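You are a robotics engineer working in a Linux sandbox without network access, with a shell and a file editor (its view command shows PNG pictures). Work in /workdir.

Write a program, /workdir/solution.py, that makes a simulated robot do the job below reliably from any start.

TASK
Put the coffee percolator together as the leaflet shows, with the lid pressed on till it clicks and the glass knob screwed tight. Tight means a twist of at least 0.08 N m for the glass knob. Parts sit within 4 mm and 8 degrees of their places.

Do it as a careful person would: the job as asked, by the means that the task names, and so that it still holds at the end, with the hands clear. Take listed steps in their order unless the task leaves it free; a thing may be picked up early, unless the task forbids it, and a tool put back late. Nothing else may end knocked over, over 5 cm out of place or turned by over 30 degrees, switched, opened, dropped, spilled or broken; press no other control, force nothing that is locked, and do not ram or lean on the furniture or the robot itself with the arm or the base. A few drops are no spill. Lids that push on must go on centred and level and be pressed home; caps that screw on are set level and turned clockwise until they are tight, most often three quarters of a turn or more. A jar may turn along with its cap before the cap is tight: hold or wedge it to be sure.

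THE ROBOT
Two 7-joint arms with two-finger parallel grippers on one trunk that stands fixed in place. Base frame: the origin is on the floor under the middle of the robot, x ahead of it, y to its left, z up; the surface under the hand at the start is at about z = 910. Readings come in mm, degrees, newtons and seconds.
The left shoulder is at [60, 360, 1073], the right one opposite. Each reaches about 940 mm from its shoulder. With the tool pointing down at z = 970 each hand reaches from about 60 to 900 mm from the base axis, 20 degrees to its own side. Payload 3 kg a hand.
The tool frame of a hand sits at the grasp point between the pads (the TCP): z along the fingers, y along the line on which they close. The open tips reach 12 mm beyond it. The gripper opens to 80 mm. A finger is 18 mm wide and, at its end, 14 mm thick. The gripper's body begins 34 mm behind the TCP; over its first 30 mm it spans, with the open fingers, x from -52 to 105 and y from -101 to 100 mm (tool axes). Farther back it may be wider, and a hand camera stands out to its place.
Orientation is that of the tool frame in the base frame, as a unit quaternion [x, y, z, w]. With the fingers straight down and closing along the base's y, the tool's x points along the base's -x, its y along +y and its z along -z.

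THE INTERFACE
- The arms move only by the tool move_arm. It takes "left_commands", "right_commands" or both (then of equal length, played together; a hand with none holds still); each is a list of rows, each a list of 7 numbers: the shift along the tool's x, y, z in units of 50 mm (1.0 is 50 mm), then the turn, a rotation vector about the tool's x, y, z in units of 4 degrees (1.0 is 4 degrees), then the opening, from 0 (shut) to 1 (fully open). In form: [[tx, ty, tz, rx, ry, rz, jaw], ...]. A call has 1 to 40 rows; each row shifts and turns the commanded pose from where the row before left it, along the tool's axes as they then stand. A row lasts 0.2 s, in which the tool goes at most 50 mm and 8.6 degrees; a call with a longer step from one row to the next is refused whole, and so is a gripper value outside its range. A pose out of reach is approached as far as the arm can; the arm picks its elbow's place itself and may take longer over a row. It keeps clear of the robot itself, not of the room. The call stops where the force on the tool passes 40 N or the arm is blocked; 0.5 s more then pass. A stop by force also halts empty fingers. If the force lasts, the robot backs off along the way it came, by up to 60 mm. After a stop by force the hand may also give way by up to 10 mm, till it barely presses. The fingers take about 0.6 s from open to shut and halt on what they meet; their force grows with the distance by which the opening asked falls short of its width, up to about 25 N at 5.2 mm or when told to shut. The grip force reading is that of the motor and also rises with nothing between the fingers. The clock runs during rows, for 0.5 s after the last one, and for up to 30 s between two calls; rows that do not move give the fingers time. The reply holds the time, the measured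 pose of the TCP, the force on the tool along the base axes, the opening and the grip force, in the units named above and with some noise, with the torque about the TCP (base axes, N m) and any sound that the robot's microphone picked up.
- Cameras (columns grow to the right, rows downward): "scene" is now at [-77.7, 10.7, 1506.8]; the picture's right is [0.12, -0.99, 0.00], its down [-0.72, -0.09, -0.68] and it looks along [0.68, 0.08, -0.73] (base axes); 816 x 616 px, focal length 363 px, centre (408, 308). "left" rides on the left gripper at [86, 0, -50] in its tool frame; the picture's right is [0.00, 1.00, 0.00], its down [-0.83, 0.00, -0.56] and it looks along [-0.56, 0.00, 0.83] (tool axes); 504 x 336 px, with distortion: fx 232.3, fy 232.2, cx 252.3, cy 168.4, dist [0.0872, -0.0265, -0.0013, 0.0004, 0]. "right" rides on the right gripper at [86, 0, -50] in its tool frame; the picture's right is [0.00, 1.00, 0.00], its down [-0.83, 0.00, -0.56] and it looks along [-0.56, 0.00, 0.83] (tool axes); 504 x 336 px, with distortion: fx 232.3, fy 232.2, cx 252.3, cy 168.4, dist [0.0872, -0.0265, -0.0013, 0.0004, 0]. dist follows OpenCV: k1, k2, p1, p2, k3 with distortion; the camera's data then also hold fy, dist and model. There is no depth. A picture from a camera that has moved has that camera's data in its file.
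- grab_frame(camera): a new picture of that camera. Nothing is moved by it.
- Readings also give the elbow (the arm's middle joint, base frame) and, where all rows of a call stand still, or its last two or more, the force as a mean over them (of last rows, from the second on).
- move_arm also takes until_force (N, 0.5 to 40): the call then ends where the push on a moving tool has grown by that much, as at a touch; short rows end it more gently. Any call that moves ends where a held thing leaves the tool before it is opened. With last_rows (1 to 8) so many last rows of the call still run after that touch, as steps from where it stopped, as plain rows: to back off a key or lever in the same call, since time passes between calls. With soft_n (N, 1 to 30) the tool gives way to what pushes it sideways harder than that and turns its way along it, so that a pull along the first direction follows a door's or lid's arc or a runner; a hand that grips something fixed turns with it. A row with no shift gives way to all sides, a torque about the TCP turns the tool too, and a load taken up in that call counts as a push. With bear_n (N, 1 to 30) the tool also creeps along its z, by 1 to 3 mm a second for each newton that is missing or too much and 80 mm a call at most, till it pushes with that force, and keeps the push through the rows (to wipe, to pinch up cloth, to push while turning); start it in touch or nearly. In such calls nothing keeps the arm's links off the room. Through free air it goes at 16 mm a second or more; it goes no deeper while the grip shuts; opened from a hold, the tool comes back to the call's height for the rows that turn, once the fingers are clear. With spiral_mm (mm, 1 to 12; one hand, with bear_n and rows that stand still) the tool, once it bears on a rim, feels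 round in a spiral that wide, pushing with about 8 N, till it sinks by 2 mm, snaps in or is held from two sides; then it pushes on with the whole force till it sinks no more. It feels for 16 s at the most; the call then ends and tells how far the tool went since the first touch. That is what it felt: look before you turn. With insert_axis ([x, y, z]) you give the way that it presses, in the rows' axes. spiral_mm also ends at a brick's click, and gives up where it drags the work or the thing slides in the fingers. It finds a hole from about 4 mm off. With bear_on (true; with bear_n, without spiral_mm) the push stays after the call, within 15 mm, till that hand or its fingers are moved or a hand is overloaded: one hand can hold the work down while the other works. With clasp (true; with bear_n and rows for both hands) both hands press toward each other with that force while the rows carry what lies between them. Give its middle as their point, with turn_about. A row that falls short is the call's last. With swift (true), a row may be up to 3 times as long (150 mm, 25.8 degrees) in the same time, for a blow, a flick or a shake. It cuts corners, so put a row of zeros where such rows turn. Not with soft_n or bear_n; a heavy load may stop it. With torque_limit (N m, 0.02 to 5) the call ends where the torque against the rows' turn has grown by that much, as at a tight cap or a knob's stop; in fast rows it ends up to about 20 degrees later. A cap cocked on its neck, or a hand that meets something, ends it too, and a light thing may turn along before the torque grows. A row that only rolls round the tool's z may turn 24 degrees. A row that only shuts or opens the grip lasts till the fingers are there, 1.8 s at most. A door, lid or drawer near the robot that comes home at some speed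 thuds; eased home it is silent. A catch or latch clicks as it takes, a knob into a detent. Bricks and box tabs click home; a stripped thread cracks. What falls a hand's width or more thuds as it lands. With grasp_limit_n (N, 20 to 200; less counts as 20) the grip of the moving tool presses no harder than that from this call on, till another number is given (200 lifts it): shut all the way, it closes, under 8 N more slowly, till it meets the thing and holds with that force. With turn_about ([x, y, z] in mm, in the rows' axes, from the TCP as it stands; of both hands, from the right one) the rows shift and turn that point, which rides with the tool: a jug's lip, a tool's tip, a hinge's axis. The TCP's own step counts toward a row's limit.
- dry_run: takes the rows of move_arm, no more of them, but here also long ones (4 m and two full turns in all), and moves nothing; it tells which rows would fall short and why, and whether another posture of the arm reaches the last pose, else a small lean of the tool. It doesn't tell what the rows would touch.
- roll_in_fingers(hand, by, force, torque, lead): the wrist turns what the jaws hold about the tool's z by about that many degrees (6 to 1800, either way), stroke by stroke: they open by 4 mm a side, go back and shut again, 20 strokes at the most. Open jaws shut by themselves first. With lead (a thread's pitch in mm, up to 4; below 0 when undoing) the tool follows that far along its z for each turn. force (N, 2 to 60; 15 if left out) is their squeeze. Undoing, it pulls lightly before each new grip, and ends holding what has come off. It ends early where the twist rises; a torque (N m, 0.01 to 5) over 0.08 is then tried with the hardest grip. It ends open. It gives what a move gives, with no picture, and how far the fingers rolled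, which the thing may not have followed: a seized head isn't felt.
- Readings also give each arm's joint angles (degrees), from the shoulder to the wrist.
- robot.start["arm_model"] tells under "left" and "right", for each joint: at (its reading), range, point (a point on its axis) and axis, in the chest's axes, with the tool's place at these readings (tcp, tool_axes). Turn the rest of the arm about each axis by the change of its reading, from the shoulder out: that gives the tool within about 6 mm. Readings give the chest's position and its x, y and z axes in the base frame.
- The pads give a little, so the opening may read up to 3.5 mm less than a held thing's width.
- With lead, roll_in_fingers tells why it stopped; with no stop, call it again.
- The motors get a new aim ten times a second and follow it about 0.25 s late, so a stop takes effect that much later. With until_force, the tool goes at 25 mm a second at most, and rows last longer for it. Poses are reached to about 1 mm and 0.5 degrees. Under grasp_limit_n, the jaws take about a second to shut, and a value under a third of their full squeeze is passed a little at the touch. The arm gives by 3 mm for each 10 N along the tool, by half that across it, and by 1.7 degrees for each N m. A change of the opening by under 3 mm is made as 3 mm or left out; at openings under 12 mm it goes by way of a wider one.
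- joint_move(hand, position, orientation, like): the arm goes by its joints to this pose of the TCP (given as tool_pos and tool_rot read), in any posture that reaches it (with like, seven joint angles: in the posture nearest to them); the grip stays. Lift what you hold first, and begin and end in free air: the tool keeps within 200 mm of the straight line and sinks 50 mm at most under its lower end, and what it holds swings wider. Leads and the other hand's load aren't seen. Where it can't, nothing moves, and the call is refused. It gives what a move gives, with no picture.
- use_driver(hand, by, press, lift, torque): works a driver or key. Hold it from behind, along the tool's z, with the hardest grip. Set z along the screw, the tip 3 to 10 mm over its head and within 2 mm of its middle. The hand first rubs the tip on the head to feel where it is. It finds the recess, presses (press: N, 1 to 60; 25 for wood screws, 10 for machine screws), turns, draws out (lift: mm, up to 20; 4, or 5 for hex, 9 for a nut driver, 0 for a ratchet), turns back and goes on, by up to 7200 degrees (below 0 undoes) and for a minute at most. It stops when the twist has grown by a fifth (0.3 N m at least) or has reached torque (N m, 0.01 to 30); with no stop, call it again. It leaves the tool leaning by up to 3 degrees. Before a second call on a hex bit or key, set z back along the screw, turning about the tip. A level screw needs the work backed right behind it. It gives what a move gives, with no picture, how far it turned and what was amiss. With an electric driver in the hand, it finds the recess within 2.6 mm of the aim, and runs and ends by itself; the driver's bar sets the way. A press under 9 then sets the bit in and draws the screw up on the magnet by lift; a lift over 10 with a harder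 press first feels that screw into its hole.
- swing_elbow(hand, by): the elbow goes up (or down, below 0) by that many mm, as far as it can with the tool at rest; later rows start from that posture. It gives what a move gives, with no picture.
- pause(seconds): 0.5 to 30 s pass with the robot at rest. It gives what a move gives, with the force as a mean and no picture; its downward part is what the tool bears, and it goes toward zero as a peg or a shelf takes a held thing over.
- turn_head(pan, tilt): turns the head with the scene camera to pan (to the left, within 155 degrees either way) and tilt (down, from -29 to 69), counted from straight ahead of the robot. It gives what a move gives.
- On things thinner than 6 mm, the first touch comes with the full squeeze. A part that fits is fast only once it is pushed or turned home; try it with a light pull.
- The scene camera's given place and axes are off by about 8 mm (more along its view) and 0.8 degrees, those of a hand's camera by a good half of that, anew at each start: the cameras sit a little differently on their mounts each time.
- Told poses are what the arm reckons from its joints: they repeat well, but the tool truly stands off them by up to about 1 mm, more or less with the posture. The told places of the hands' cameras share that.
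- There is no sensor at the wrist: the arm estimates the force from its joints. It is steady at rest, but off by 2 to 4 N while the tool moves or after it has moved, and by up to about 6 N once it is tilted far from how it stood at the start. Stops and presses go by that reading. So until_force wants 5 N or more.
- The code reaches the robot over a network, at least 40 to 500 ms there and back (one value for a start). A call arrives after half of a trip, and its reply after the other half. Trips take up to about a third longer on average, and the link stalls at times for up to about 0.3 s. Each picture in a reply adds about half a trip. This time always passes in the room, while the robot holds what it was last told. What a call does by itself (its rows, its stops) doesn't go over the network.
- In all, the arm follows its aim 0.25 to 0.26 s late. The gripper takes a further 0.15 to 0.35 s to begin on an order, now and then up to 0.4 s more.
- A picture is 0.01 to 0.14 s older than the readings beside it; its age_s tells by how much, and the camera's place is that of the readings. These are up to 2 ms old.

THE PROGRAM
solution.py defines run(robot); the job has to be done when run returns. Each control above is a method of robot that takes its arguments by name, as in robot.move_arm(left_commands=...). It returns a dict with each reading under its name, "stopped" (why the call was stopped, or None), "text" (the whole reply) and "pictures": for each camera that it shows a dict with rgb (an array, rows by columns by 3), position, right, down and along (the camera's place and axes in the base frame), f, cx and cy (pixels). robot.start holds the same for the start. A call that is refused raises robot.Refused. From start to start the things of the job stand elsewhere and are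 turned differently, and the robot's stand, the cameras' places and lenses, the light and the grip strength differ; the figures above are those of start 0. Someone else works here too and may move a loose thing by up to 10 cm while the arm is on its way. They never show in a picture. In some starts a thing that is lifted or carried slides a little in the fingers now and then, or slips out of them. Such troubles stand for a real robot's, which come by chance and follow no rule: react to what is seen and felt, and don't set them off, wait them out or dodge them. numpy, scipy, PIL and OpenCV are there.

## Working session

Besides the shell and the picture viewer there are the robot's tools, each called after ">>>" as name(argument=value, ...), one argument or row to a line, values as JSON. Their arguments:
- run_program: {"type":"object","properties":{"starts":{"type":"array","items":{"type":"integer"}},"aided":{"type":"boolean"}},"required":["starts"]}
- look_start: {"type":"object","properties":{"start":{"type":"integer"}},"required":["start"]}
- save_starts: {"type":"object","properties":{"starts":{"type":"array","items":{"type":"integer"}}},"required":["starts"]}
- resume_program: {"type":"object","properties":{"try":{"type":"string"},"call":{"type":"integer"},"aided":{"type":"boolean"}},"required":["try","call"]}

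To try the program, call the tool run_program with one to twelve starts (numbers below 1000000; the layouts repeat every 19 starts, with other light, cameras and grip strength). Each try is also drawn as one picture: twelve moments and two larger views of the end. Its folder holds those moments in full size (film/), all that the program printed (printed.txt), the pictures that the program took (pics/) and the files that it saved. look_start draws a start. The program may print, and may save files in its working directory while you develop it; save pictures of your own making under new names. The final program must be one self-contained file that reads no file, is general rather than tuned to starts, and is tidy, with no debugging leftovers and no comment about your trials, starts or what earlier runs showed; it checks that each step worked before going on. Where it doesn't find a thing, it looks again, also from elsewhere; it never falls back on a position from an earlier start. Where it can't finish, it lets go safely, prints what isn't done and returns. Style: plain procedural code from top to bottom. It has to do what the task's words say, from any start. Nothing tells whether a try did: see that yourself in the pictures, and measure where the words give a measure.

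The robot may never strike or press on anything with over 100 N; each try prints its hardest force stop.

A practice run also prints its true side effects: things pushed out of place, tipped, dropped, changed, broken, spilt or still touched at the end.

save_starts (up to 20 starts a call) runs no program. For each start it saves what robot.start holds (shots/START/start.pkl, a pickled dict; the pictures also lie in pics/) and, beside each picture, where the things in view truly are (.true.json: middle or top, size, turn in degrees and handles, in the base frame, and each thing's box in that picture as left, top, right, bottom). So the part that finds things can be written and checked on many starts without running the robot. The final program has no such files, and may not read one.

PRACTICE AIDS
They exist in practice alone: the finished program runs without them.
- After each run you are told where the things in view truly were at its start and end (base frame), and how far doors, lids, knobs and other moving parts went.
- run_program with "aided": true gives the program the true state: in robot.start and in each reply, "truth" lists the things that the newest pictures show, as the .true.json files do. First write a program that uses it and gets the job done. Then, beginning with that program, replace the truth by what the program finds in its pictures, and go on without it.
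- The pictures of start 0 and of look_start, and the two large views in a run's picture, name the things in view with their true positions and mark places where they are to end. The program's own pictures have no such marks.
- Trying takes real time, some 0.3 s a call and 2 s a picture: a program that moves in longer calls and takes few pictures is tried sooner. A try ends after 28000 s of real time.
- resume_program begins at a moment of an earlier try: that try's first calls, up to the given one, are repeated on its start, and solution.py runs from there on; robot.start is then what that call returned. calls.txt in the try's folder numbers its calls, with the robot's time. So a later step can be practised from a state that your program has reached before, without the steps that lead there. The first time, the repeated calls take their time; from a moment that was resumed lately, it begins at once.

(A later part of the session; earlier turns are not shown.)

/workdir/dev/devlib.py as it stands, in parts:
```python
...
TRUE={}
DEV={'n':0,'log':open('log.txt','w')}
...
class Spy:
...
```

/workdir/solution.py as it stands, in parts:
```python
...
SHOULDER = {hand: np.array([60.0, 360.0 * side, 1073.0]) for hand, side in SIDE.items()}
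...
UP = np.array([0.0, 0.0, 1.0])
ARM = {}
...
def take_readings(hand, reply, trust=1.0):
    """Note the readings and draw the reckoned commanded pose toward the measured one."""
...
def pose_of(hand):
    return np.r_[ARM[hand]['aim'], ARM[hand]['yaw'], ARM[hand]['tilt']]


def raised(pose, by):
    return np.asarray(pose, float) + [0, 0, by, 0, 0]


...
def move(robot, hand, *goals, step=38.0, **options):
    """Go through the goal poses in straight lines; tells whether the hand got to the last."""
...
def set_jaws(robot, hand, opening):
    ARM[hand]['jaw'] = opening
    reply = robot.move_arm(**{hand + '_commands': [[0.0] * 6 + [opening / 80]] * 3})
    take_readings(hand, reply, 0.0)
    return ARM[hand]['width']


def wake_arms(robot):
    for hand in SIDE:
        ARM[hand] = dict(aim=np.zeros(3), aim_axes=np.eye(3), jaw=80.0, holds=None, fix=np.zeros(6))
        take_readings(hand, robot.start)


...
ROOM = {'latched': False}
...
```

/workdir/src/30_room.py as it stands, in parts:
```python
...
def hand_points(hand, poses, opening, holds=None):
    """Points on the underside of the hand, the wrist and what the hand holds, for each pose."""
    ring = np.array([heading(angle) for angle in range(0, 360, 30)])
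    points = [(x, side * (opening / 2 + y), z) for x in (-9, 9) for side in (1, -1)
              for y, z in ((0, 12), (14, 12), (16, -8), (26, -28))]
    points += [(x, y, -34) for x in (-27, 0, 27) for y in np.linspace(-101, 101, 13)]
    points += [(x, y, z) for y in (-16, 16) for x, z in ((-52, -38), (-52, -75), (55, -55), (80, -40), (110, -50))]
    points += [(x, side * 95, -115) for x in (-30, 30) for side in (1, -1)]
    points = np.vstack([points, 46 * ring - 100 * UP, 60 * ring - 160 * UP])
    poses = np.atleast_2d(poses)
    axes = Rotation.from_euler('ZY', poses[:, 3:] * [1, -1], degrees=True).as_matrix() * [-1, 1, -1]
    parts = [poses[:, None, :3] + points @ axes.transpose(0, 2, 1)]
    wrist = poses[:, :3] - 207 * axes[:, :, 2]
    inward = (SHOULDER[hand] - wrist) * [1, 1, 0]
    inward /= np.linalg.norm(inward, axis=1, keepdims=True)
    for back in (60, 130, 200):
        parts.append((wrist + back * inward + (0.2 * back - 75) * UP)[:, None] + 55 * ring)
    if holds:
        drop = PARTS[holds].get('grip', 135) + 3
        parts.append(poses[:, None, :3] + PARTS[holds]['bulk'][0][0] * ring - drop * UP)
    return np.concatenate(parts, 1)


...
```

```bash
cd /workdir && grep -n "" runs/014_start16/log.txt | sed -n '/grasp spring/,$p' | head -32 | cut -c1-330; echo ....; sed -n '/^depth lid/,$p' runs/014_start20/log.txt | grep -v "leaflet" | head -110 | cut -c1-260
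```

```text
74:grasp spring 41 left [ 834.           70.          926.26308656 -155.53981872  -24.        ] True
75:56 move r [341.6, -470.6, 1261.5] y0 t-0.2 r0.0 F [1.7, 1.1, 0.3] Tz 0.0 w 29.9 t 119.0  
76:57 move l [340.3, 470.8, 1260.1] y-0 t-0.3 r-0.2 F [0.7, 0.4, 0.1] Tz 0.07 w 29.6 t 120.8  
77:58 move l [830.7, 71.0, 1075.4] y-156 t-24.1 r-0.2 F [0.6, -0.2, 0.2] Tz 0.0 w 29.6 t 127.8  
78:59 shot 059_l spot spring
79:60 move l [834.2, 70.9, 980.8] y-156 t-24.3 r-0.2 F [2.1, 0.0, -0.5] Tz -0.01 w 29.6 t 129.6  
80:61 shot 061_l spot spring
81:62 move l [833.7, 70.6, 956.9] y-155 t-24.0 r0.0 F [1.8, 0.2, 2.0] Tz 0.1 w 29.6 t 130.7  
82:63 move l [836.6, 69.8, 948.3] y-155 t-24.2 r1.2 F [1.2, -1.0, -0.1] Tz -0.02 w 29.6 t 132.5 {'until_force': 8} ['the left forearm leant on something, up to 35 N', 'stops so far: 1', 'stopped in row 6 (left hand): the arm was blocked (forearm on something outside); the commanded pose is now the measured one']
83:64 move l [836.7, 69.8, 948.4] y-156 t-24.2 r1.1 F [1.1, -0.9, -0.1] Tz -0.03 w 29.6 t 133.6  ['the left forearm leant on something, up to 6 N', 'stops so far: 1']
84:65 move l [836.5, 69.6, 1017.7] y-155 t-24.2 r-0.0 F [3.0, 0.1, -1.2] Tz -0.02 w 29.6 t 135.2  ['the left forearm leant on something, up to 5 N', 'stops so far: 1']
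85:room 95 -25 None
86:grasp spring 41 left [ 834.           70.          926.26308656 -155.53981872  -24.        ] True
87:66 move l [836.6, 70.0, 1017.8] y-156 t-24.2 r0.0 F [3.3, 0.0, -0.6] Tz -0.01 w 29.6 t 136.8  ['stops so far: 1']
88:67 move l [831.5, 70.5, 1075.6] y-156 t-23.9 r-0.2 F [2.0, 1.2, 0.0] Tz -0.08 w 29.6 t 138.3  ['stops so far: 1']
89:68 shot 068_l spot spring
90:   truth 068_l pot [710.0, -43.0, 977.0, 0, -171.0] [910.0, 1045.0]
91:   truth 068_l stem [713.0, -43.0, 980.0, 0, 132.0] [914.0, 1046.0]
92:69 move l [833.8, 69.5, 980.6] y-156 t-23.9 r-0.2 F [1.3, 0.1, -0.1] Tz 0.11 w 29.6 t 140.2  ['stops so far: 1']
93:70 shot 070_l spot spring
94:71 move l [834.0, 70.4, 955.8] y-156 t-23.9 r-0.2 F [1.0, 0.4, -0.4] Tz 0.07 w 29.6 t 141.3  ['stops so far: 1']
95:72 move l [834.5, 70.5, 946.8] y-155 t-23.4 r0.4 F [1.1, -0.2, 0.2] Tz -0.02 w 29.6 t 142.8 {'until_force': 8} ['the left forearm leant on something, up to 11 N', 'stops so far: 1', "stopped in row 5 (left hand): the force on the tool changed by as much as was asked; the commanded pose now lies on the row's line, as far along
96:73 move l [834.4, 70.4, 947.1] y-156 t-23.5 r0.1 F [2.3, 0.7, 1.0] Tz 0.01 w 29.6 t 143.9  ['stops so far: 1']
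97:74 move l [833.1, 69.6, 1017.1] y-156 t-24.1 r-0.2 F [0.5, -0.1, -0.2] Tz -0.05 w 29.6 t 145.5  ['stops so far: 1']
98:room 95 -25 None
99:grasp spring 41 left [ 834.           70.          926.26308656 -155.53981872  -24.        ] True
100:75 move l [833.2, 69.6, 1016.9] y-156 t-24.1 r-0.2 F [0.6, -0.1, -0.2] Tz -0.05 w 29.6 t 147.0  ['stops so far: 1']
101:76 move l [829.8, 70.1, 1076.4] y-156 t-24.1 r-0.2 F [1.7, 0.2, 0.2] Tz -0.12 w 29.6 t 148.6  ['stops so far: 1']
102:77 shot 077_l spot spring
103:   truth 077_l pot [709.0, -44.0, 977.0, 0, -172.0] [910.0, 1045.0]
104:   truth 077_l stem [712.0, -43.0, 980.0, 0, 132.0] [914.0, 1046.0]
105:78 move l [834.0, 69.7, 981.6] y-156 t-24.1 r-0.2 F [1.1, -1.0, 0.2] Tz 0.02 w 29.6 t 150.5  ['stops so far: 1']
....
depth lid 0.5
132 shot 132_r in lid
   truth 132_r spring [649.0, 42.0, 972.0, 0, 81.0] [964.0, 980.0]
   truth 132_r basket [648.0, 42.0, 1002.0, 0, -86.0] [980.0, 1025.0]
   truth 132_r lid [648.0, 44.0, 1055.0, 0, -51.0] [1039.0, 1071.0]
133 move r [648.1, 43.6, 1069.4] y-176 t-0.1 r-0.1 F [-0.6, 1.2, -1.9] Tz -0.11 w 54.0 t 262.9  ['heard: snap']
134 move r [648.5, 43.8, 1114.4] y-176 t-0.1 r-0.1 F [-1.3, 1.7, -3.6] Tz 0.06 w 54.0 t 264.4  
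135 move r [617.1, 41.1, 1130.0] y-176 t-0.1 r-0.1 F [-1.5, 2.2, -1.9] Tz -0.07 w 54.0 t 265.5  
136 shot 136_r placed lid
   truth 136_r lid [648.0, 44.0, 1055.0, 0, -52.0] [1039.0, 1070.0]
137 move r [338.6, -469.6, 1260.5] y-0 t0.0 r-0.2 F [-2.9, 0.8, -1.3] Tz 0.08 w 54.0 t 273.1  
138 move l [339.3, 470.1, 1259.5] y0 t0.1 r-0.2 F [0.2, -0.5, 0.2] Tz -0.1 w 17.3 t 274.6  
139 move l [649.6, 44.2, 1137.7] y-118 t0.3 r-0.0 F [-1.3, -0.2, 0.7] Tz 0.04 w 17.3 t 280.3  
140 shot 140_l spot lid
141 move l [648.6, 44.1, 1094.8] y-118 t0.3 r-0.0 F [-0.5, 0.1, 1.1] Tz 0.03 w 17.3 t 281.9  
142 move l [648.7, 44.5, 1082.9] y-118 t0.1 r0.1 F [-0.2, -0.3, 2.2] Tz 0.03 w 17.3 t 285.0 {'until_force': 6} ["stopped in row 12 (left hand): the force on the tool changed by as much as was asked; the commanded pose now lies on the row's line, as far along a
143 move l [648.7, 44.2, 1082.9] y-118 t0.0 r0.3 F [-1.8, 0.8, 14.7] Tz 0.11 w 17.6 t 287.3 {'bear_n': 15} 
144 move l [648.9, 44.0, 1082.9] y-118 t-0.0 r0.4 F [-3.4, 2.1, 29.5] Tz 0.1 w 17.9 t 289.6 {'bear_n': 30} 
lid heard False
145 move l [647.9, 43.9, 1125.3] y-119 t-0.0 r-0.3 F [0.0, -0.5, 0.0] Tz -0.12 w 17.3 t 291.1  
146 shot 146_l pressed lid
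   truth 146_l lid [648.0, 44.0, 1055.0, 0, -51.0] [1039.0, 1070.0]
grasp knob 5 right [ 573.         -150.          930.61574468   82.26206914    0.        ] True
147 move l [337.1, 468.6, 1259.4] y1 t0.2 r0.1 F [1.0, -0.5, 0.7] Tz -0.07 w 17.3 t 296.7  
148 move r [338.9, -469.3, 1260.2] y0 t0.0 r-0.3 F [-1.4, 0.8, -2.4] Tz -0.07 w 54.0 t 297.9  
149 move r [571.8, -150.6, 1079.2] y82 t-0.2 r-0.1 F [-0.9, 1.2, -1.4] Tz 0.05 w 54.0 t 302.6  
150 shot 150_r spot knob
151 move r [572.5, -150.8, 984.8] y82 t-0.2 r-0.1 F [-0.1, 1.9, -3.3] Tz 0.08 w 54.0 t 304.8  
152 shot 152_r spot knob
153 move r [572.7, -150.5, 960.2] y82 t-0.2 r-0.1 F [-0.6, 1.6, -1.5] Tz -0.07 w 54.0 t 306.2  
154 move r [572.2, -150.3, 929.8] y82 t-0.2 r-0.1 F [-1.2, 0.5, -1.0] Tz 0.03 w 54.0 t 308.3 {'until_force': 8} 
155 move r [572.2, -150.3, 930.0] y82 t-0.2 r-0.1 F [-1.3, 0.5, -1.2] Tz 0.02 w 32.7 t 309.9  
156 move r [572.6, -150.4, 955.3] y82 t-0.2 r-0.1 F [-0.4, 1.1, 0.1] Tz 0.02 w 32.7 t 311.4  
157 shot 157_r lifted knob
   truth 157_r knob [573.0, -150.0, 951.0, 0, 159.0] [935.0, 967.0]
158 move r [589.8, 38.6, 1135.4] y-176 t-0.0 r-0.1 F [-0.1, 0.5, -0.9] Tz 0.01 w 32.7 t 317.0  
159 shot 159_r line knob
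   truth 159_r knob [589.0, 38.0, 1131.0, 0, -99.0] [1115.0, 1147.0]
inhand knob [-0.5 -0.  20.4] [-0.8  0.6 19.9] tilt 0
160 move r [649.1, 43.3, 1098.8] y-176 t-0.0 r-0.1 F [1.0, 1.7, -3.2] Tz 0.05 w 32.7 t 319.4  
161 shot 161_r over knob
   truth 161_r knob [648.0, 43.0, 1095.0, 0, -99.0] [1079.0, 1110.0]
162 move r [648.6, 43.5, 1086.6] y-176 t0.1 r-0.1 F [-0.7, -0.5, -3.9] Tz 0.03 w 32.7 t 321.6 {'until_force': 6} 
depth knob -0.4
163 shot 163_r in knob
   truth 163_r pot [649.0, 43.0, 978.0, 0, -17.0] [910.0, 1046.0]
   truth 163_r stem [647.0, 42.0, 980.0, 0, -132.0] [914.0, 1046.0]
   truth 163_r spring [648.0, 41.0, 972.0, 0, 81.0] [964.0, 980.0]
   truth 163_r basket [647.0, 42.0, 1002.0, 0, -86.0] [980.0, 1025.0]
   truth 163_r plate [647.0, 42.0, 1033.0, 0, 30.0] [1025.0, 1041.0]
   truth 163_r lid [647.0, 43.0, 1055.0, 0, -51.0] [1039.0, 1071.0]
   truth 163_r knob [648.0, 43.0, 1082.0, 0, -99.0] [1067.0, 1098.0]
164 move r [648.8, 43.2, 1087.3] y-176 t0.1 r-0.1 F [-1.3, -0.8, -2.7] Tz 0.02 w 53.7 t 323.4  
165 move r [648.8, 43.8, 1132.3] y-176 t0.1 r-0.1 F [-1.4, 1.0, -1.9] Tz 0.0 w 53.7 t 324.9  
166 move r [616.6, 40.9, 1130.5] y-176 t-0.0 r-0.1 F [0.1, 1.0, -0.2] Tz -0.05 w 53.7 t 326.0  
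167 shot 167_r placed knob
   truth 167_r pot [649.0, 43.0, 977.0, 0, -17.0] [910.0, 1045.0]
   truth 167_r spring [647.0, 41.0, 972.0, 0, 81.0] [964.0, 980.0]
   truth 167_r knob [647.0, 43.0, 1082.0, 0, -99.0] [1067.0, 1098.0]
168 move r [616.5, 40.9, 1130.0] y-176 t0.1 r-0.1 F [0.4, 0.3, -1.0] Tz -0.05 w 0.0 t 328.3  
169 move r [568.5, -93.3, 1065.1] y59 t50.0 r0.1 F [1.9, 0.6, -0.3] Tz 0.26 w 0.0 t 334.0  
170 move l [337.1, 468.3, 1259.7] y0 t0.1 r0.1 F [-0.7, -1.2, 0.6] Tz -0.07 w 54.3 t 335.7  
171 move l [645.8, 41.9, 1141.7] y-118 t0.2 r-0.3 F [-0.4, -0.6, 2.0] Tz 0.02 w 54.3 t 341.4  
172 shot 172_l spot knob
173 move l [647.1, 43.2, 1117.2] y-118 t0.1 r0.1 F [-0.1, -0.8, 0.5] Tz -0.06 w 54.3 t 342.8  
174 move l [646.7, 43.1, 1087.9] y-118 t-0.1 r0.1 F [-0.2, -0.4, 1.0] Tz 0.1 w 54.3 t 344.9 {'until_force': 8} 
175 move l [646.8, 43.0, 1088.0] y-118 t-0.1 r0.1 F [0.3, -0.3, 1.4] Tz 0.1 w 32.9 t 346.6  
176 move r [598.1, -40.0, 1013.4] y59 t50.0 r0.1 F [0.5, -1.2, -0.6] Tz 0.24 w 0.0 t 348.3  
177 move r [610.0, -20.5, 994.8] y59 t50.0 r0.1 F [0.3, -0.1, 0.0] Tz 0.21 w 0.0 t 350.4 {'until_force': 8} 
178 roll l [646.3, 44.3, 1084.7] y-119 t0.0 r0.5 F [-0.1, -1.5, 0.3] Tz -0.02 w 51.1 t 379.6 {'hand': 'left', 'by': 360, 'torque': 0.14, 'lead': 3} ['fingers rolled: 360.0', 'strokes: 4']
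179 shot 179_l rolled
   truth 179_l pot [649.0, 44.0, 977.0, 0, -35.0] [910.0, 1045.0]
   truth 179_l stem [647.0, 44.0, 980.0, 0, -150.0] [914.0, 1046.0]
   truth 179_l spring [647.0, 43.0, 972.0, 0, 63.0] [964.0, 980.0]
   truth 179_l basket [646.0, 44.0, 1002.0, 0, -104.0] [980.0, 1025.0]
   truth 179_l plate [646.0, 44.0, 1033.0, 0, 13.0] [1025.0, 1041.0]
   truth 179_l lid [647.0, 45.0, 1055.0, 0, -69.0] [1039.0, 1070.0]
   truth 179_l knob [647.0, 45.0, 1078.0, 0, -99.0] [1063.0, 1094.0]
180 roll l [645.6, 44.3, 1084.2] y-199 t-0.2 r0.3 F [0.0, -1.4, 0.7] Tz -0.08 w 33.1 t 394.4 {'hand': 'left', 'by': 360, 'torque': 0.14, 'lead': 3} ['heard: pop', 'fingers rolled: 63.0', 'strokes: 3', 'stopped: it has come off its thread and is still held']
181 shot 181_l rolled
   truth 181_l pot [648.0, 41.0, 977.0, 0, -101.0] [910.0, 1045.0]
   truth 181_l stem [647.0, 43.0, 980.0, 0, 144.0] [914.0, 1046.0]
   truth 181_l spring [646.0, 42.0, 972.0, 0, -3.0] [964.0, 980.0]
   truth 181_l basket [647.0, 43.0, 1002.0, 0, -170.0] [980.0, 1025.0]
   truth 181_l plate [646.0, 43.0, 1033.0, 0, -54.0] [1025.0, 1041.0]
   truth 181_l lid [648.0, 43.0, 1055.0, 0, -132.0] [1039.0, 1071.0]
   truth 181_l knob [648.0, 43.0, 1078.0, 0, -179.0] [1063.0, 1094.0]
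182 move l [645.6, 44.3, 1084.2] y-199 t-0.2 r0.2 F [-0.1, -1.5, 0.7] Tz -0.08 w 32.9 t 395.9  
183 move l [645.5, 43.6, 1082.7] y-199 t-0.8 r0.2 F [-4.6, 2.7, 25.3] Tz -0.1 w 32.9 t 398.2 {'bear_n': 25} 
184 move l [646.3, 43.5, 1084.3] y-199 t-1.1 r0.2 F [-0.5, -1.6, 0.2] Tz -0.14 w 53.9 t 400.7  
185 move l [645.5, 44.6, 1085.5] y-199 t0.3 r0.2 F [0.1, -1.4, -0.3] Tz -0.08 w 53.9 t 401.8  
186 move l [645.2, 44.4, 1084.1] y-199 t-0.2 r-0.0 F [0.3, -0.6, 0.4] Tz -0.08 w 53.9 t 402.9 {'until_force': 8} 
187 shot 187_l repressed
   truth 187_l stem [648.0, 42.0, 980.0, 0, 144.0] [914.0, 1046.0]
   truth 187_l spring [647.0, 42.0, 972.0, 0, -3.0] [964.0, 980.0]
   truth 187_l plate [647.0, 43.0, 1033.0, 0, -54.0] [1025.0, 1041.0]
   truth 187_l lid [649.0, 43.0, 1055.0, 0, -132.0] [1039.0, 1070.0]
   truth 187_l knob [649.0, 43.0, 1078.0, 0, -179.0] [1063.0, 1094.0]
188 roll l [645.5, 44.4, 1084.5] y-199 t-0.2 r0.1 F [0.1, -0.9, 0.7] Tz -0.02 w 51.1 t 433.8 {'hand': 'left', 'by': 360, 'torque': 0.14, 'lead': 3} ['fingers rolled: 360.0', 'strokes: 3']
189 shot 189_l rolled
   truth 189_l pot [648.0, 43.0, 977.0, 0, -100.0] [910.0, 1045.0]
   truth 189_l stem [647.0, 45.0, 980.0, 0, 145.0] [914.0, 1046.0]
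   truth 189_l spring [646.0, 45.0, 972.0, 0, -2.0] [964.0, 980.0]
   truth 189_l basket [646.0, 45.0, 1002.0, 0, -170.0] [980.0, 1025.0]
   truth 189_l plate [646.0, 45.0, 1033.0, 0, -54.0] [1025.0, 1041.0]
   truth 189_l lid [648.0, 45.0, 1055.0, 0, -132.0] [1039.0, 1070.0]
   truth 189_l knob [648.0, 45.0, 1078.0, 0, -179.0] [1063.0, 1094.0]
190 move l [645.5, 44.4, 1084.3] y-199 t-0.2 r0.1 F [0.0, -0.1, 0.9] Tz -0.03 w 32.8 t 435.6  
191 move l [645.9, 44.4, 1082.7] y-199 t-0.9 r0.1 F [-3.7, 5.2, 27.0] Tz -0.04 w 32.8 t 437.9 {'bear_n': 25} 
192 move l [646.7, 44.4, 1084.2] y-199 t-1.0 r0.2 F [-0.3, -0.6, 1.0] Tz 0.01 w 53.8 t 440.5  
```

```bash
cd /workdir && tail -n 40 dev/e7.py dev/e8.py dev/e9.py dev/e10.py | cut -c1-220; ls runs/010_start0 runs/009_start0 | head -30
```

```text
==> dev/e7.py <==
def tr(robot,h,tag):
    r=robot.grab_frame(camera=h); d={x['name'].split()[-1]:x for x in r['truth']}
    print('      ',[(k,d[k]['centre'],d[k]['yaw']) for k in ('pot','lid','knob') if k in d])
def run(robot):
    note(robot.start); h='right'
    print([l for l in robot.start['text'].split('\n') if 'allow' in l])
    def turn(deg,n,f,**kw):
        r=note(robot.move_arm(right_commands=[[0,0,0,0,0,deg/n/4,0]]*n+[[0]*7]*2,bear_n=f,**kw)); show('turn %g'%deg,h,r); tr(robot,h,'')
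        return r
    def back(deg):
        jaws(robot,h,46)
        r=note(robot.move_arm(right_commands=[[0,0,0,0,0,-deg/8/4,46/80]]*8)); show('back',h,r)
        jaws(robot,h,0)
    back(100)
    for k in range(2):
        for i in range(3): turn(40,6,8)
        back(120)
    for i in range(5): turn(15,5,15)
    for i in range(12): turn(4,4,15)

==> dev/e8.py <==
def tr(robot,h,tag=''):
    r=robot.grab_frame(camera=h); d={x['name'].split()[-1]:x for x in r['truth']}
    print('      ',[(k,d[k]['centre'],d[k]['yaw']) for k in ('pot','lid','knob') if k in d],'rel',(d['lid']['yaw']-d['knob']['yaw']+28)%360,'LF',S['r'].get('left_mean force',S['r']['left_contact_force']))
def run(robot):
    note(robot.start); h='right'
    b=np.radians(125); u=np.array([np.cos(b),np.sin(b),0]); c=np.array([607,115,995.])
    R=down(125-180,50)
    go(robot,'left',c+u*200+[0,0,130],R,jaw=0.0)
    go(robot,'left',c+u*140+[0,0,40],R)
    go(robot,'left',c+u*74,R,step=10,until_force=6,still=3); shot(robot,'left','wedge'); shot(robot,'scene','wedge')
    tr(robot,h)
    for i in range(4):
        r=note(robot.roll_in_fingers(hand=h,by=360 if i<2 else 120,torque=0.15,lead=3)); show('roll',h,r); tr(robot,h); shot(robot,'left','wedge')
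    jaws(robot,h,0); tr(robot,h)
    for i in range(14):
        r=note(robot.move_arm(right_commands=[[0,0,0,0,0,0.25,0]]*2+[[0]*7]*3)); show('turn',h,r); tr(robot,h)

==> dev/e9.py <==
def run(robot):
    note(robot.start); upd(robot.start)
    D=down(); h='left'
    aim=list(pose(h))
    def mv(p,R=None,step=40,still=0,**kw):
        R=aim[1] if R is None else R; p=np.array(p,float)
        r=note(robot.move_arm(left_commands=rows_to(aim[0],aim[1],p,R,1,step)+[[0]*6+[1]]*still,**kw)); aim[:]=p,R
        q,Q=pose(h); return q-p,np.degrees(Rot.from_matrix(Q@R.T).as_rotvec())
    rng=np.random.default_rng(0)
    out=[]
    for i in range(5):
        p=np.array([560,250,1200])+rng.uniform(-60,60,3)*[1,1,.2]
        e,w=mv(p,down(rng.uniform(-30,30))); s='big %s %s'%(e.round(1),w.round(1))
        off=np.zeros(3)
        for k in range(3):
            off-=e+off*0 if k==0 else (e+off); p=p-[0,0,3]
            e,w=mv(p+off,step=2); s+=' | %s %s'%((e+off).round(1),w.round(1)[:2])
        e,w=mv(p+off-[0,0,25],step=2,until_force=6); s+=' || %s %s'%((e+off).round(1),w.round(1)[:2])
        print(s)
    go(robot,'left',[450,190,1230],D,jaw=0.25)
    R=down(90,56)
    go(robot,'right',np.array([430,-110,1300])-R@CAM,R,still=2); shot(robot,'right','hand_side')
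    go(robot,'left',[450,190,1230],down(-90),jaw=0.25,still=2); shot(robot,'right','hand_front')
    go(robot,'left',[450,190,1230],down(-90),jaw=1,still=3); shot(robot,'right','hand_front_open')
    go(robot,'right',[400,-400,1290],D)
    x,y=T['pot'][:2]; y+=1.5
    R=down(-90)
    go(robot,h,[x+49,y,1200],R,jaw=0.3); go(robot,h,[x+49,y,1070],R); shot(robot,h,'rim'); go(robot,h,[x+49,y,1033],R,step=10,until_force=8)
    jaws(robot,h,0); shot(robot,h,'rim_held')
    go(robot,h,[x+49,y+30,1033],R,step=8); shot(robot,h,'rim_drag')
    go(robot,h,[x+49+25,y+30,1033],R,step=8); shot(robot,h,'rim_drag')
    go(robot,h,[x+49-20,y+40,1033],R,step=8); shot(robot,h,'rim_drag')
    r=note(robot.pause(seconds=1)); show('pause',h,r)
    go(robot,h,[x+49-20,y+40,1045],R,step=4); shot(robot,h,'rim_lift')
    r=note(robot.pause(seconds=1)); show('pause',h,r)
    go(robot,h,[x+49+10,y+70,1045],R,step=8); shot(robot,h,'rim_lift')
    go(robot,h,[x+49+10,y+70,1033],R,step=4); jaws(robot,h,24); go(robot,h,[x+49+10,y+70,1133],R); shot(robot,h,'rim_done')

==> dev/e10.py <==
def run(robot):
    robot=Spy(robot); wake_arms(robot)
    for hand,s in SIDE.items():
        move(robot,hand,[*ARM[hand]['at'][:2],1240]); move(robot,hand,[400,s*480,1260],0,0)
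    for hand,s in SIDE.items():
        for x,y,yaw,tilt in ((470,250,0,-5),(620,180,70,-15),(560,60,-10,-25),(640,50,-90,-15),(620,330,-90,-25),(690,260,-180,-10),(790,150,-190,-32)):
            move(robot,hand,[x,s*y+30,1225],s*yaw,tilt); shot(robot,hand,'survey')
        move(robot,hand,[400,s*480,1260],0,0)
    pot=np.array(TRUE['pot'][:2]+[0.]); hand='left' if pot[1]>0 else 'right'; s=SIDE[hand]
    set_jaws(robot,hand,24)
    for z in (1200,1130,1080):
        pot=np.array(TRUE['pot'][:2]+[0.])-1.5*heading(TRUE['pot'][4])
        b=bearing(SHOULDER[hand],pot); a=b+180
        if abs(wrapped(2*(a-TRUE['pot'][4])))<70: a+=s*40
        yaw=a-180-s*90; rim=pot+49*heading(a)
        move(robot,hand,rim+UP*z,yaw,0); shot(robot,hand,'rim')
    if np.linalg.norm(pot[:2]-TRUE['pot'][:2])>4: return
    if move(robot,hand,rim+UP*1042,step=5,until_force=8)['stopped']: return
    set_jaws(robot,hand,0); robot.pause(seconds=1); shot(robot,hand,'rim_held')
    for d in ([-30,0,0],[-30,30,0],[0,30,0],[0,0,0],[0,0,15],[-20,20,15],[-20,20,50],[0,0,50],[0,0,15],[0,0,0]):
        move(robot,hand,rim+UP*1042+d,step=8); robot.pause(seconds=1); shot(robot,hand,'rim_drag')
    set_jaws(robot,hand,24); move(robot,hand,rim+UP*1120); shot(robot,hand,'rim_done')
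runs/009_start0:
00_wedge.pkl
00_wedge.png
01_wedge.pkl
01_wedge.png
02_wedge.pkl
02_wedge.png
03_wedge.pkl
03_wedge.png
04_wedge.pkl
04_wedge.png
05_wedge.pkl
05_wedge.png
calls.txt
film
film.png
pics
printed.txt
solution.py

runs/010_start0:
00_hand_side.pkl
00_hand_side.png
01_hand_front.pkl
01_hand_front.png
02_hand_front_open.pkl
02_hand_front_open.png
03_rim.pkl
03_rim.png
04_rim_held.pkl
```

View /workdir/runs/014_start16/film.png

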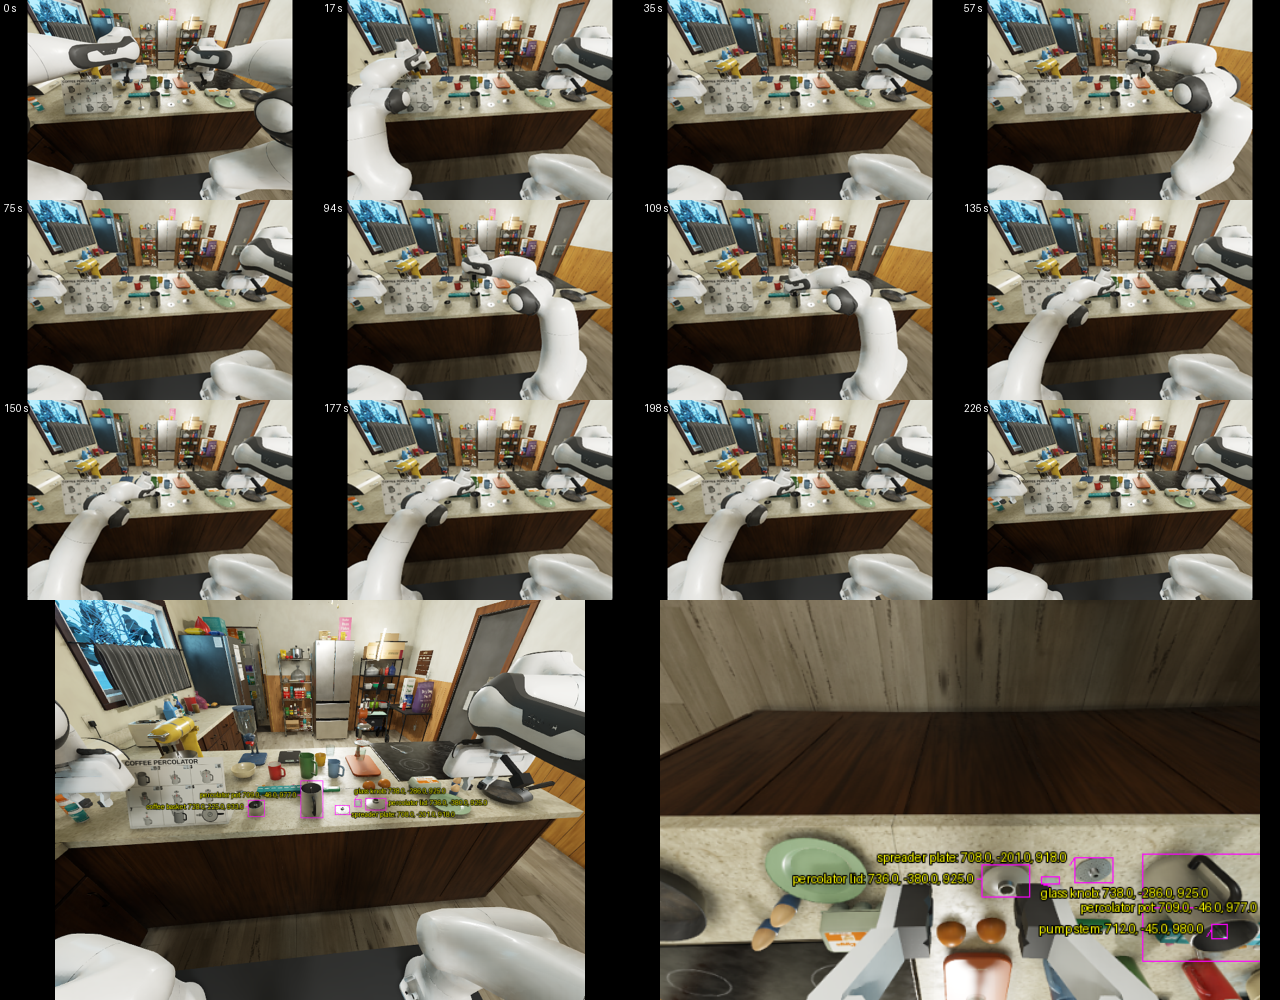

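```bash
cd /workdir && cut -c1-200 runs/008_start0/printed.txt | head -70; python -c "
import cv2,numpy as np
cv2.imwrite('view/a.png',cv2.resize(np.hstack([cv2.imread('runs/010_start0/'+n+'.png') for n in ('00_hand_side','01_hand_front')]),None,fx=1.6,fy=1.6))"
```

```text
["right joints allow a turn about the tool's z of: [80.0, -270.0]"]
jaws 46 r [606.6, 115.3, 1087.8] lean [0. 0.] F [0.3, 1.3, 0.7] Tz 0.13 w 45.8 0.0 t 201.6 
back r [607.3, 115.7, 1088.1] lean [ 0.2 -0.1] F [1.1, 1.6, -0.8] Tz 0.1 w 45.8 0.1 t 203.8 
jaws 0 r [607.0, 115.7, 1088.2] lean [ 0.1 -0.1] F [0.1, 1.4, -0.5] Tz 0.11 w 33.0 24.7 t 205.4 
turn 40 r [606.6, 115.8, 1087.3] lean [ 0.2 -0.1] F [-0.1, 1.6, 6.0] Tz 0.09 w 33.0 25.1 t 207.6 
       [('pot', [606.0, 113.0, 977.0], -90.0), ('lid', [606.0, 116.0, 1055.0], -106.0), ('knob', [606.0, 116.0, 1082.0], -119.0)]
turn 40 r [606.8, 115.7, 1086.9] lean [ 0.3 -0.2] F [-0.4, 0.4, 8.9] Tz 0.09 w 33.0 24.7 t 210.0 
       [('pot', [606.0, 113.0, 977.0], -90.0), ('lid', [607.0, 116.0, 1055.0], -106.0), ('knob', [607.0, 116.0, 1081.0], -158.0)]
turn 40 r [606.9, 115.1, 1086.5] lean [ 0.2 -0. ] F [0.9, 1.9, 8.1] Tz 0.01 w 33.0 24.4 t 212.5 
       [('pot', [606.0, 113.0, 977.0], -90.0), ('lid', [607.0, 116.0, 1055.0], -106.0), ('knob', [607.0, 115.0, 1081.0], 161.0)]
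jaws 46 r [606.8, 115.1, 1086.5] lean [ 0.2 -0. ] F [0.8, 1.5, 0.2] Tz 0.04 w 46.0 0.0 t 214.7 
back r [607.3, 115.6, 1081.5] lean [ 0.2 -0.1] F [1.4, 1.8, 0.3] Tz 0.11 w 46.0 0.1 t 216.9 
jaws 0 r [607.1, 115.7, 1081.4] lean [ 0.3 -0.1] F [0.2, 0.9, 1.2] Tz 0.07 w 33.2 25.5 t 218.3 
turn 40 r [607.6, 115.8, 1081.0] lean [0.3 0. ] F [1.9, 1.6, 7.1] Tz 0.18 w 33.4 24.6 t 220.5 
       [('pot', [606.0, 114.0, 977.0], -110.0), ('lid', [607.0, 116.0, 1055.0], -126.0), ('knob', [607.0, 116.0, 1081.0], 121.0)]
turn 40 r [607.3, 115.8, 1080.4] lean [ 0.2 -0.1] F [-0.8, 1.1, 7.3] Tz 0.16 w 33.4 25.3 t 222.9 
       [('pot', [605.0, 114.0, 978.0], -126.0), ('lid', [607.0, 116.0, 1055.0], -142.0), ('knob', [607.0, 116.0, 1080.0], 80.0)]
turn 40 r [607.4, 115.6, 1080.3] lean [0.2 0.2] F [0.0, 0.8, 7.5] Tz 0.11 w 33.4 24.6 t 225.3 
       [('pot', [605.0, 115.0, 977.0], -153.0), ('lid', [607.0, 116.0, 1055.0], -169.0), ('knob', [607.0, 116.0, 1080.0], 40.0)]
jaws 46 r [607.4, 115.6, 1080.3] lean [0.2 0.2] F [0.3, 0.9, 0.2] Tz 0.05 w 46.2 0.1 t 227.2 
back r [607.4, 115.9, 1075.1] lean [ 0.  -0.3] F [1.0, 0.7, 0.1] Tz 0.05 w 46.2 0.0 t 229.5 
jaws 0 r [607.3, 115.3, 1075.0] lean [-0.1 -0.3] F [-0.5, 0.5, 0.5] Tz 0.1 w 33.6 25.4 t 231.3 
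turn 15 r [607.2, 115.6, 1074.6] lean [0.5 0.1] F [-2.0, 0.1, 15.7] Tz 0.13 w 33.6 25.1 t 233.3 
       [('pot', [605.0, 116.0, 977.0], -153.0), ('lid', [607.0, 116.0, 1055.0], -169.0), ('knob', [607.0, 116.0, 1080.0], 26.0)]
turn 15 r [607.0, 115.9, 1071.5] lean [0.6 0.3] F [-1.3, 2.9, 13.7] Tz 0.22 w 33.6 24.9 t 235.5 
       [('pot', [605.0, 116.0, 977.0], -153.0), ('lid', [607.0, 117.0, 1055.0], -169.0), ('knob', [607.0, 117.0, 1080.0], 15.0)]
turn 15 r [607.7, 115.6, 1070.5] lean [0.4 0.1] F [0.3, 0.2, 15.1] Tz 0.17 w 33.6 25.1 t 237.6 
       [('pot', [606.0, 115.0, 977.0], -155.0), ('lid', [608.0, 116.0, 1055.0], -173.0), ('knob', [608.0, 116.0, 1080.0], 1.0)]
turn 15 r [608.0, 116.0, 1070.4] lean [0.4 0.2] F [0.8, 2.4, 14.6] Tz 0.21 w 33.6 25.0 t 239.8 
       [('pot', [606.0, 116.0, 977.0], -158.0), ('lid', [608.0, 117.0, 1055.0], -178.0), ('knob', [608.0, 116.0, 1080.0], -14.0)]
turn 15 r [607.9, 115.5, 1070.4] lean [0.6 0.1] F [0.4, 0.5, 14.4] Tz 0.22 w 33.6 24.8 t 242.0 
       [('pot', [606.0, 116.0, 977.0], -168.0), ('lid', [608.0, 116.0, 1055.0], 169.0), ('knob', [608.0, 116.0, 1080.0], -28.0)]
turn 4 r [607.7, 115.9, 1070.4] lean [0.6 0.1] F [-2.9, -0.6, 15.3] Tz 0.24 w 33.6 24.9 t 244.0 
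       [('pot', [606.0, 116.0, 977.0], -169.0), ('lid', [608.0, 116.0, 1055.0], 166.0), ('knob', [608.0, 116.0, 1080.0], -32.0)]
turn 4 r [607.7, 115.9, 1070.4] lean [0.6 0.1] F [0.5, 2.2, 15.4] Tz 0.31 w 33.6 24.8 t 246.0 
       [('pot', [606.0, 116.0, 977.0], -170.0), ('lid', [608.0, 116.0, 1055.0], 162.0), ('knob', [608.0, 116.0, 1080.0], -37.0)]
turn 4 r [607.9, 115.7, 1070.4] lean [0.6 0.2] F [1.3, 1.7, 14.1] Tz 0.26 w 33.6 25.2 t 247.9 
       [('pot', [606.0, 116.0, 977.0], -172.0), ('lid', [608.0, 116.0, 1055.0], 158.0), ('knob', [608.0, 116.0, 1080.0], -41.0)]
turn 4 r [607.9, 115.8, 1070.4] lean [0.7 0.2] F [1.1, 0.5, 14.9] Tz 0.3 w 33.6 25.2 t 249.9 
       [('pot', [606.0, 116.0, 977.0], -174.0), ('lid', [608.0, 116.0, 1055.0], 154.0), ('knob', [608.0, 116.0, 1080.0], -45.0)]
turn 4 r [608.2, 115.6, 1070.4] lean [0.7 0. ] F [1.6, 1.4, 15.3] Tz 0.29 w 33.6 25.2 t 251.9 
       [('pot', [606.0, 116.0, 977.0], -177.0), ('lid', [609.0, 116.0, 1055.0], 150.0), ('knob', [608.0, 116.0, 1080.0], -49.0)]
turn 4 r [608.4, 115.0, 1070.3] lean [0.8 0. ] F [2.5, 0.8, 15.2] Tz 0.3 w 33.6 25.4 t 253.9 
       [('pot', [607.0, 115.0, 977.0], 179.0), ('lid', [609.0, 115.0, 1055.0], 147.0), ('knob', [609.0, 115.0, 1080.0], -52.0)]
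turn 4 r [608.6, 115.3, 1070.4] lean [0.8 0.1] F [1.7, 1.1, 16.0] Tz 0.24 w 33.6 25.1 t 255.8 
       [('pot', [607.0, 116.0, 977.0], 175.0), ('lid', [609.0, 115.0, 1055.0], 142.0), ('knob', [609.0, 115.0, 1080.0], -57.0)]
turn 4 r [608.4, 115.5, 1070.4] lean [0.7 0.1] F [1.2, 0.4, 15.4] Tz 0.32 w 33.6 24.9 t 257.8 
       [('pot', [607.0, 116.0, 977.0], 172.0), ('lid', [609.0, 115.0, 1055.0], 139.0), ('knob', [609.0, 115.0, 1080.0], -61.0)]
turn 4 r [608.4, 115.0, 1070.4] lean [ 0.7 -0.1] F [0.6, -1.5, 15.4] Tz 0.27 w 33.6 25.0 t 259.8 
       [('pot', [607.0, 116.0, 977.0], 168.0), ('lid', [609.0, 115.0, 1055.0], 135.0), ('knob', [609.0, 115.0, 1080.0], -65.0)]
turn 4 r [608.6, 115.5, 1070.4] lean [ 0.8 -0.1] F [0.6, 1.2, 14.6] Tz 0.37 w 33.6 25.5 t 261.7 
       [('pot', [607.0, 116.0, 977.0], 165.0), ('lid', [609.0, 115.0, 1055.0], 131.0), ('knob', [609.0, 115.0, 1080.0], -69.0)]
turn 4 r [608.4, 114.9, 1070.4] lean [ 0.7 -0.1] F [2.3, 1.3, 14.7] Tz 0.22 w 33.6 25.3 t 263.7 
       [('pot', [607.0, 116.0, 977.0], 161.0), ('lid', [609.0, 115.0, 1055.0], 127.0), ('knob', [609.0, 115.0, 1080.0], -73.0)]
turn 4 r [608.5, 115.1, 1070.5] lean [ 0.7 -0.1] F [2.5, 1.1, 14.8] Tz 0.5 w 33.6 25.4 t 265.7 
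       [('pot', [607.0, 116.0, 977.0], 157.0), ('lid', [609.0, 115.0, 1055.0], 123.0), ('knob', [609.0, 115.0, 1080.0], -77.0)]
```

View /workdir/view/a.png

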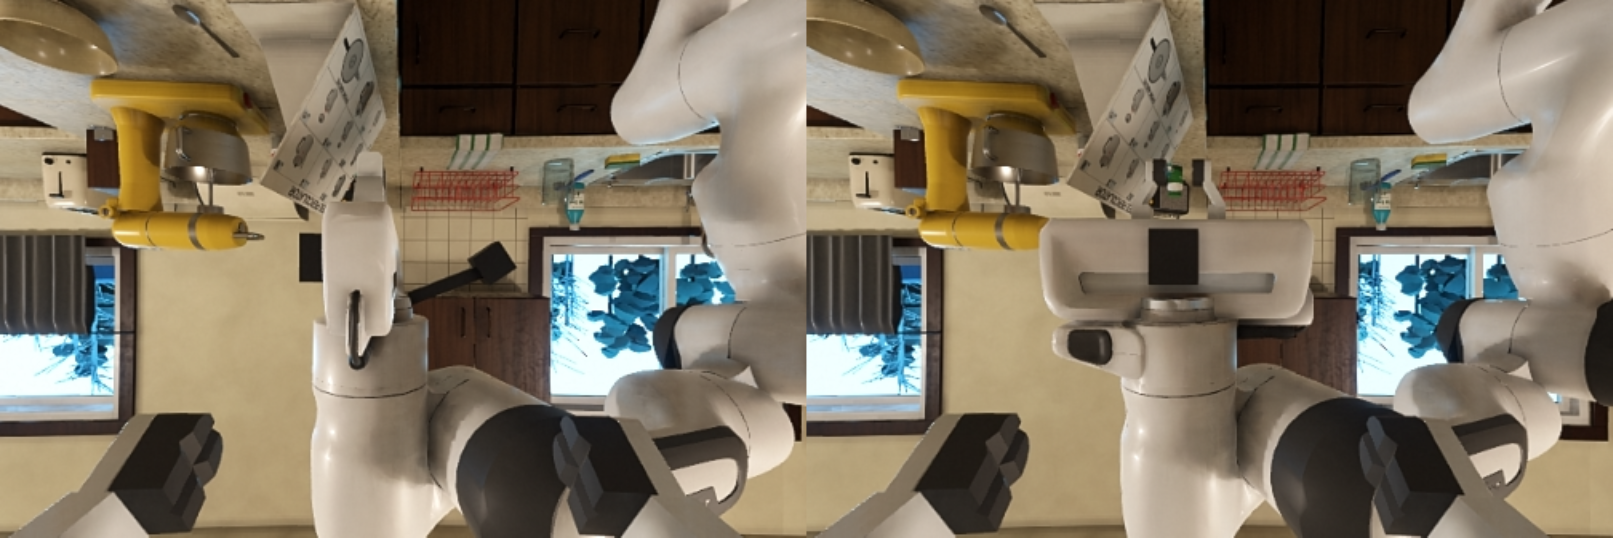

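```bash
cd /workdir && sed -n '176,183p' runs/014_start20/calls.txt | cut -c1-150; python - <<'E'
p='src/30_room.py'; s=open(p).read()
old=s[s.index("    wrist = poses[:, :3] - 207"):s.index("    if holds:")]
new='''    along = axes[:, :, 2]
    wrist = poses[:, :3] - 207 * along
    inward = SHOULDER[hand] - wrist
    offset = inward - along * (inward * along).sum(1, keepdims=True)
    joint = wrist + 88 * offset / np.linalg.norm(offset, axis=1, keepdims=True)
    inward *= [1, 1, 0] / np.linalg.norm(inward[:, :2], axis=1, keepdims=True)
    parts.append((0.7 * joint + 0.3 * wrist + 74 * along)[:, None] + 40 * ring @ axes.transpose(0, 2, 1))
    for back in (0, 60, 120):
        parts.append((joint + back * inward + (0.2 * back - 60) * UP)[:, None] + 55 * ring)
'''
s=s.replace(old,new); open(p,'w').write(s)
E
cat > build_exp.sh <<'E'
cd /workdir; cat src/10*.py src/15*.py src/20*.py src/30*.py dev/devlib.py dev/explib.py dev/$1 > solution.py
E
cat > dev/explib.py <<'E'

def log(*a):
    s=' '.join(str(x) for x in a)
    if s.startswith('   truth') or ' shot ' in s: return
    print(s[:230].replace("the force on the tool changed by as much as was asked","touch"),file=DEV['log'],flush=True)
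def tr(robot,h):
    r=robot.grab_frame(camera=h)
    log('      ',[l for l in r['text'].split('\n') if 'heard' in l],[(k,TRUE[k][:3],TRUE[k][3],TRUE[k][4]) for k in ('pot','lid','knob') if k in TRUE],'rel',(TRUE['lid'][4]-TRUE['knob'][4])%360)
def bear(robot,h,f,n=6,**kw):
    r=robot.move_arm(**{h+'_commands':[[0.0]*6+[ARM[h]['jaw']/80]]*n},bear_n=f,**kw); take_readings(h,r); return r
E
cat > dev/x1.py <<'E'
def run(robot):
    robot=Spy(robot); wake_arms(robot); h='left'; ARM[h]['jaw']=0; ARM['right']['jaw']=0
    set_jaws(robot,h,0); tr(robot,h); p=pose_of(h)
    for up in (1.5,3,5,8,12):
        move(robot,h,raised(p,up),step=2); tr(robot,h)
        move(robot,h,raised(p,-3),step=1.5,until_force=8); tr(robot,h)
        if ROOM['latched']: break
    log('latched',ROOM['latched'])
    p=pose_of(h)
    for up in (1.5,2.6,3.7,4.8,6,8):
        move(robot,h,raised(p,up),step=2); robot.pause(seconds=0.5); tr(robot,h)
E
sh build_exp.sh x1.py
```

```text
176 348.3 s move_arm
177 350.4 s move_arm
178 379.6 s roll_in_fingers
179 379.8 s grab_frame
180 394.4 s roll_in_fingers
181 394.5 s grab_frame
182 395.9 s move_arm
183 398.2 s move_arm
```

>>> resume_program(
  try="014_start20",
  call=181,
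  aided=true,
)

```text
start 20: the program ran to its end; ended at 432 s after 40 calls; force stops 0; side effects: perc knob is still touched; picture: runs/015_start20/film.png
truly, at the start (base frame, mm): percolator pot middle [650.0, 43.0, 977.0], turned -17.0 degrees; pump stem middle [721.0, 225.0, 976.0], turned -26.0 degrees; basket spring middle [612.0, 194.0, 918.0], turned 174.0 degrees; coffee basket middle [589.0, 293.0, 933.0], turned 40.0 degrees; spreader plate middle [693.0, -185.0, 918.0], turned -123.0 degrees; percolator lid middle [620.0, -354.0, 925.0], turned -175.0 degrees; glass knob middle [573.0, -150.0, 925.0], turned 159.0 degrees; probe thermometer middle [790.0, -175.0, 920.0], turned -90.0 degrees; orange half middle [815.0, -350.0, 928.0], turned -90.0 degrees; thermometer button middle [790.0, -86.0, 933.0], slid to -0.0 (shut 0.0, open 4.0); sunday lid of the morning pill organizer middle [795.0, 278.0, 936.0], turned to -0.0 degrees (shut 0.0, open 110.0); monday lid of the morning pill organizer middle [795.0, 242.0, 936.0], turned to -0.0 degrees (shut 0.0, open 110.0); tuesday lid of the morning pill organizer middle [795.0, 206.0, 936.0], turned to -0.0 degrees (shut 0.0, open 110.0); wednesday lid of the morning pill organizer middle [795.0, 170.0, 936.0], turned to -0.0 degrees (shut 0.0, open 110.0); thursday lid of the morning pill organizer middle [795.0, 134.0, 936.0], turned to -0.0 degrees (shut 0.0, open 110.0); morning pill organizer middle [800.0, 170.0, 922.0], turned -90.0 degrees
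truly, at the end (base frame, mm): percolator pot middle [648.0, 41.0, 977.0], turned -100.0 degrees; spreader plate middle [646.0, 43.0, 1033.0], turned -54.0 degrees; percolator lid middle [648.0, 44.0, 1062.0], turned -132.0 degrees; glass knob middle [648.0, 43.0, 1085.0], turned -179.0 degrees; saturday lid of the morning pill organizer middle [795.0, 62.0, 936.0], turned to -0.0 degrees (shut 0.0, open 110.0); thursday lid of the morning pill organizer middle [795.0, 134.0, 936.0], turned to -0.0 degrees (shut 0.0, open 110.0); wednesday lid of the morning pill organizer middle [795.0, 170.0, 936.0], turned to -0.0 degrees (shut 0.0, open 110.0); morning pill organizer middle [800.0, 170.0, 922.0], turned -90.0 degrees; tuesday lid of the morning pill organizer middle [795.0, 206.0, 936.0], turned to -0.0 degrees (shut 0.0, open 110.0); monday lid of the morning pill organizer middle [795.0, 242.0, 936.0], turned to -0.0 degrees (shut 0.0, open 110.0); sunday lid of the morning pill organizer middle [795.0, 278.0, 936.0], turned to -0.0 degrees (shut 0.0, open 110.0); milk pitcher middle [966.0, -2.0, 980.0], turned -140.0 degrees; mug middle [961.0, 194.0, 958.0], turned -120.0 degrees; orange half middle [815.0, -350.0, 928.0], turned -90.0 degrees; teaspoon middle [800.0, 451.0, 914.0], turned -80.0 degrees
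truly, parts that move: thermometer button slides from 0 (shut) to 4 (open) mm: -0 at the start, -0 to -0 on the way, -0 at the end; sunday lid of the morning pill organizer turns from 0 (shut) to 110 (open) degrees: -0 at the start, -0 to -0 on the way, -0 at the end; monday lid of the morning pill organizer turns from 0 (shut) to 110 (open) degrees: -0 at the start, -0 to -0 on the way, -0 at the end; tuesday lid of the morning pill organizer turns from 0 (shut) to 110 (open) degrees: -0 at the start, -0 to -0 on the way, -0 at the end; wednesday lid of the morning pill organizer turns from 0 (shut) to 110 (open) degrees: -0 at the start, -0 to -0 on the way, -0 at the end; thursday lid of the morning pill organizer turns from 0 (shut) to 110 (open) degrees: -0 at the start, -0 to -0 on the way, -0 at the end; friday lid of the morning pill organizer turns from 0 (shut) to 110 (open) degrees: -0 at the start, -0 to -0 on the way, -0 at the end; saturday lid of the morning pill organizer turns from 0 (shut) to 110 (open) degrees: -0 at the start, -0 to -0 on the way, -0 at the end
```

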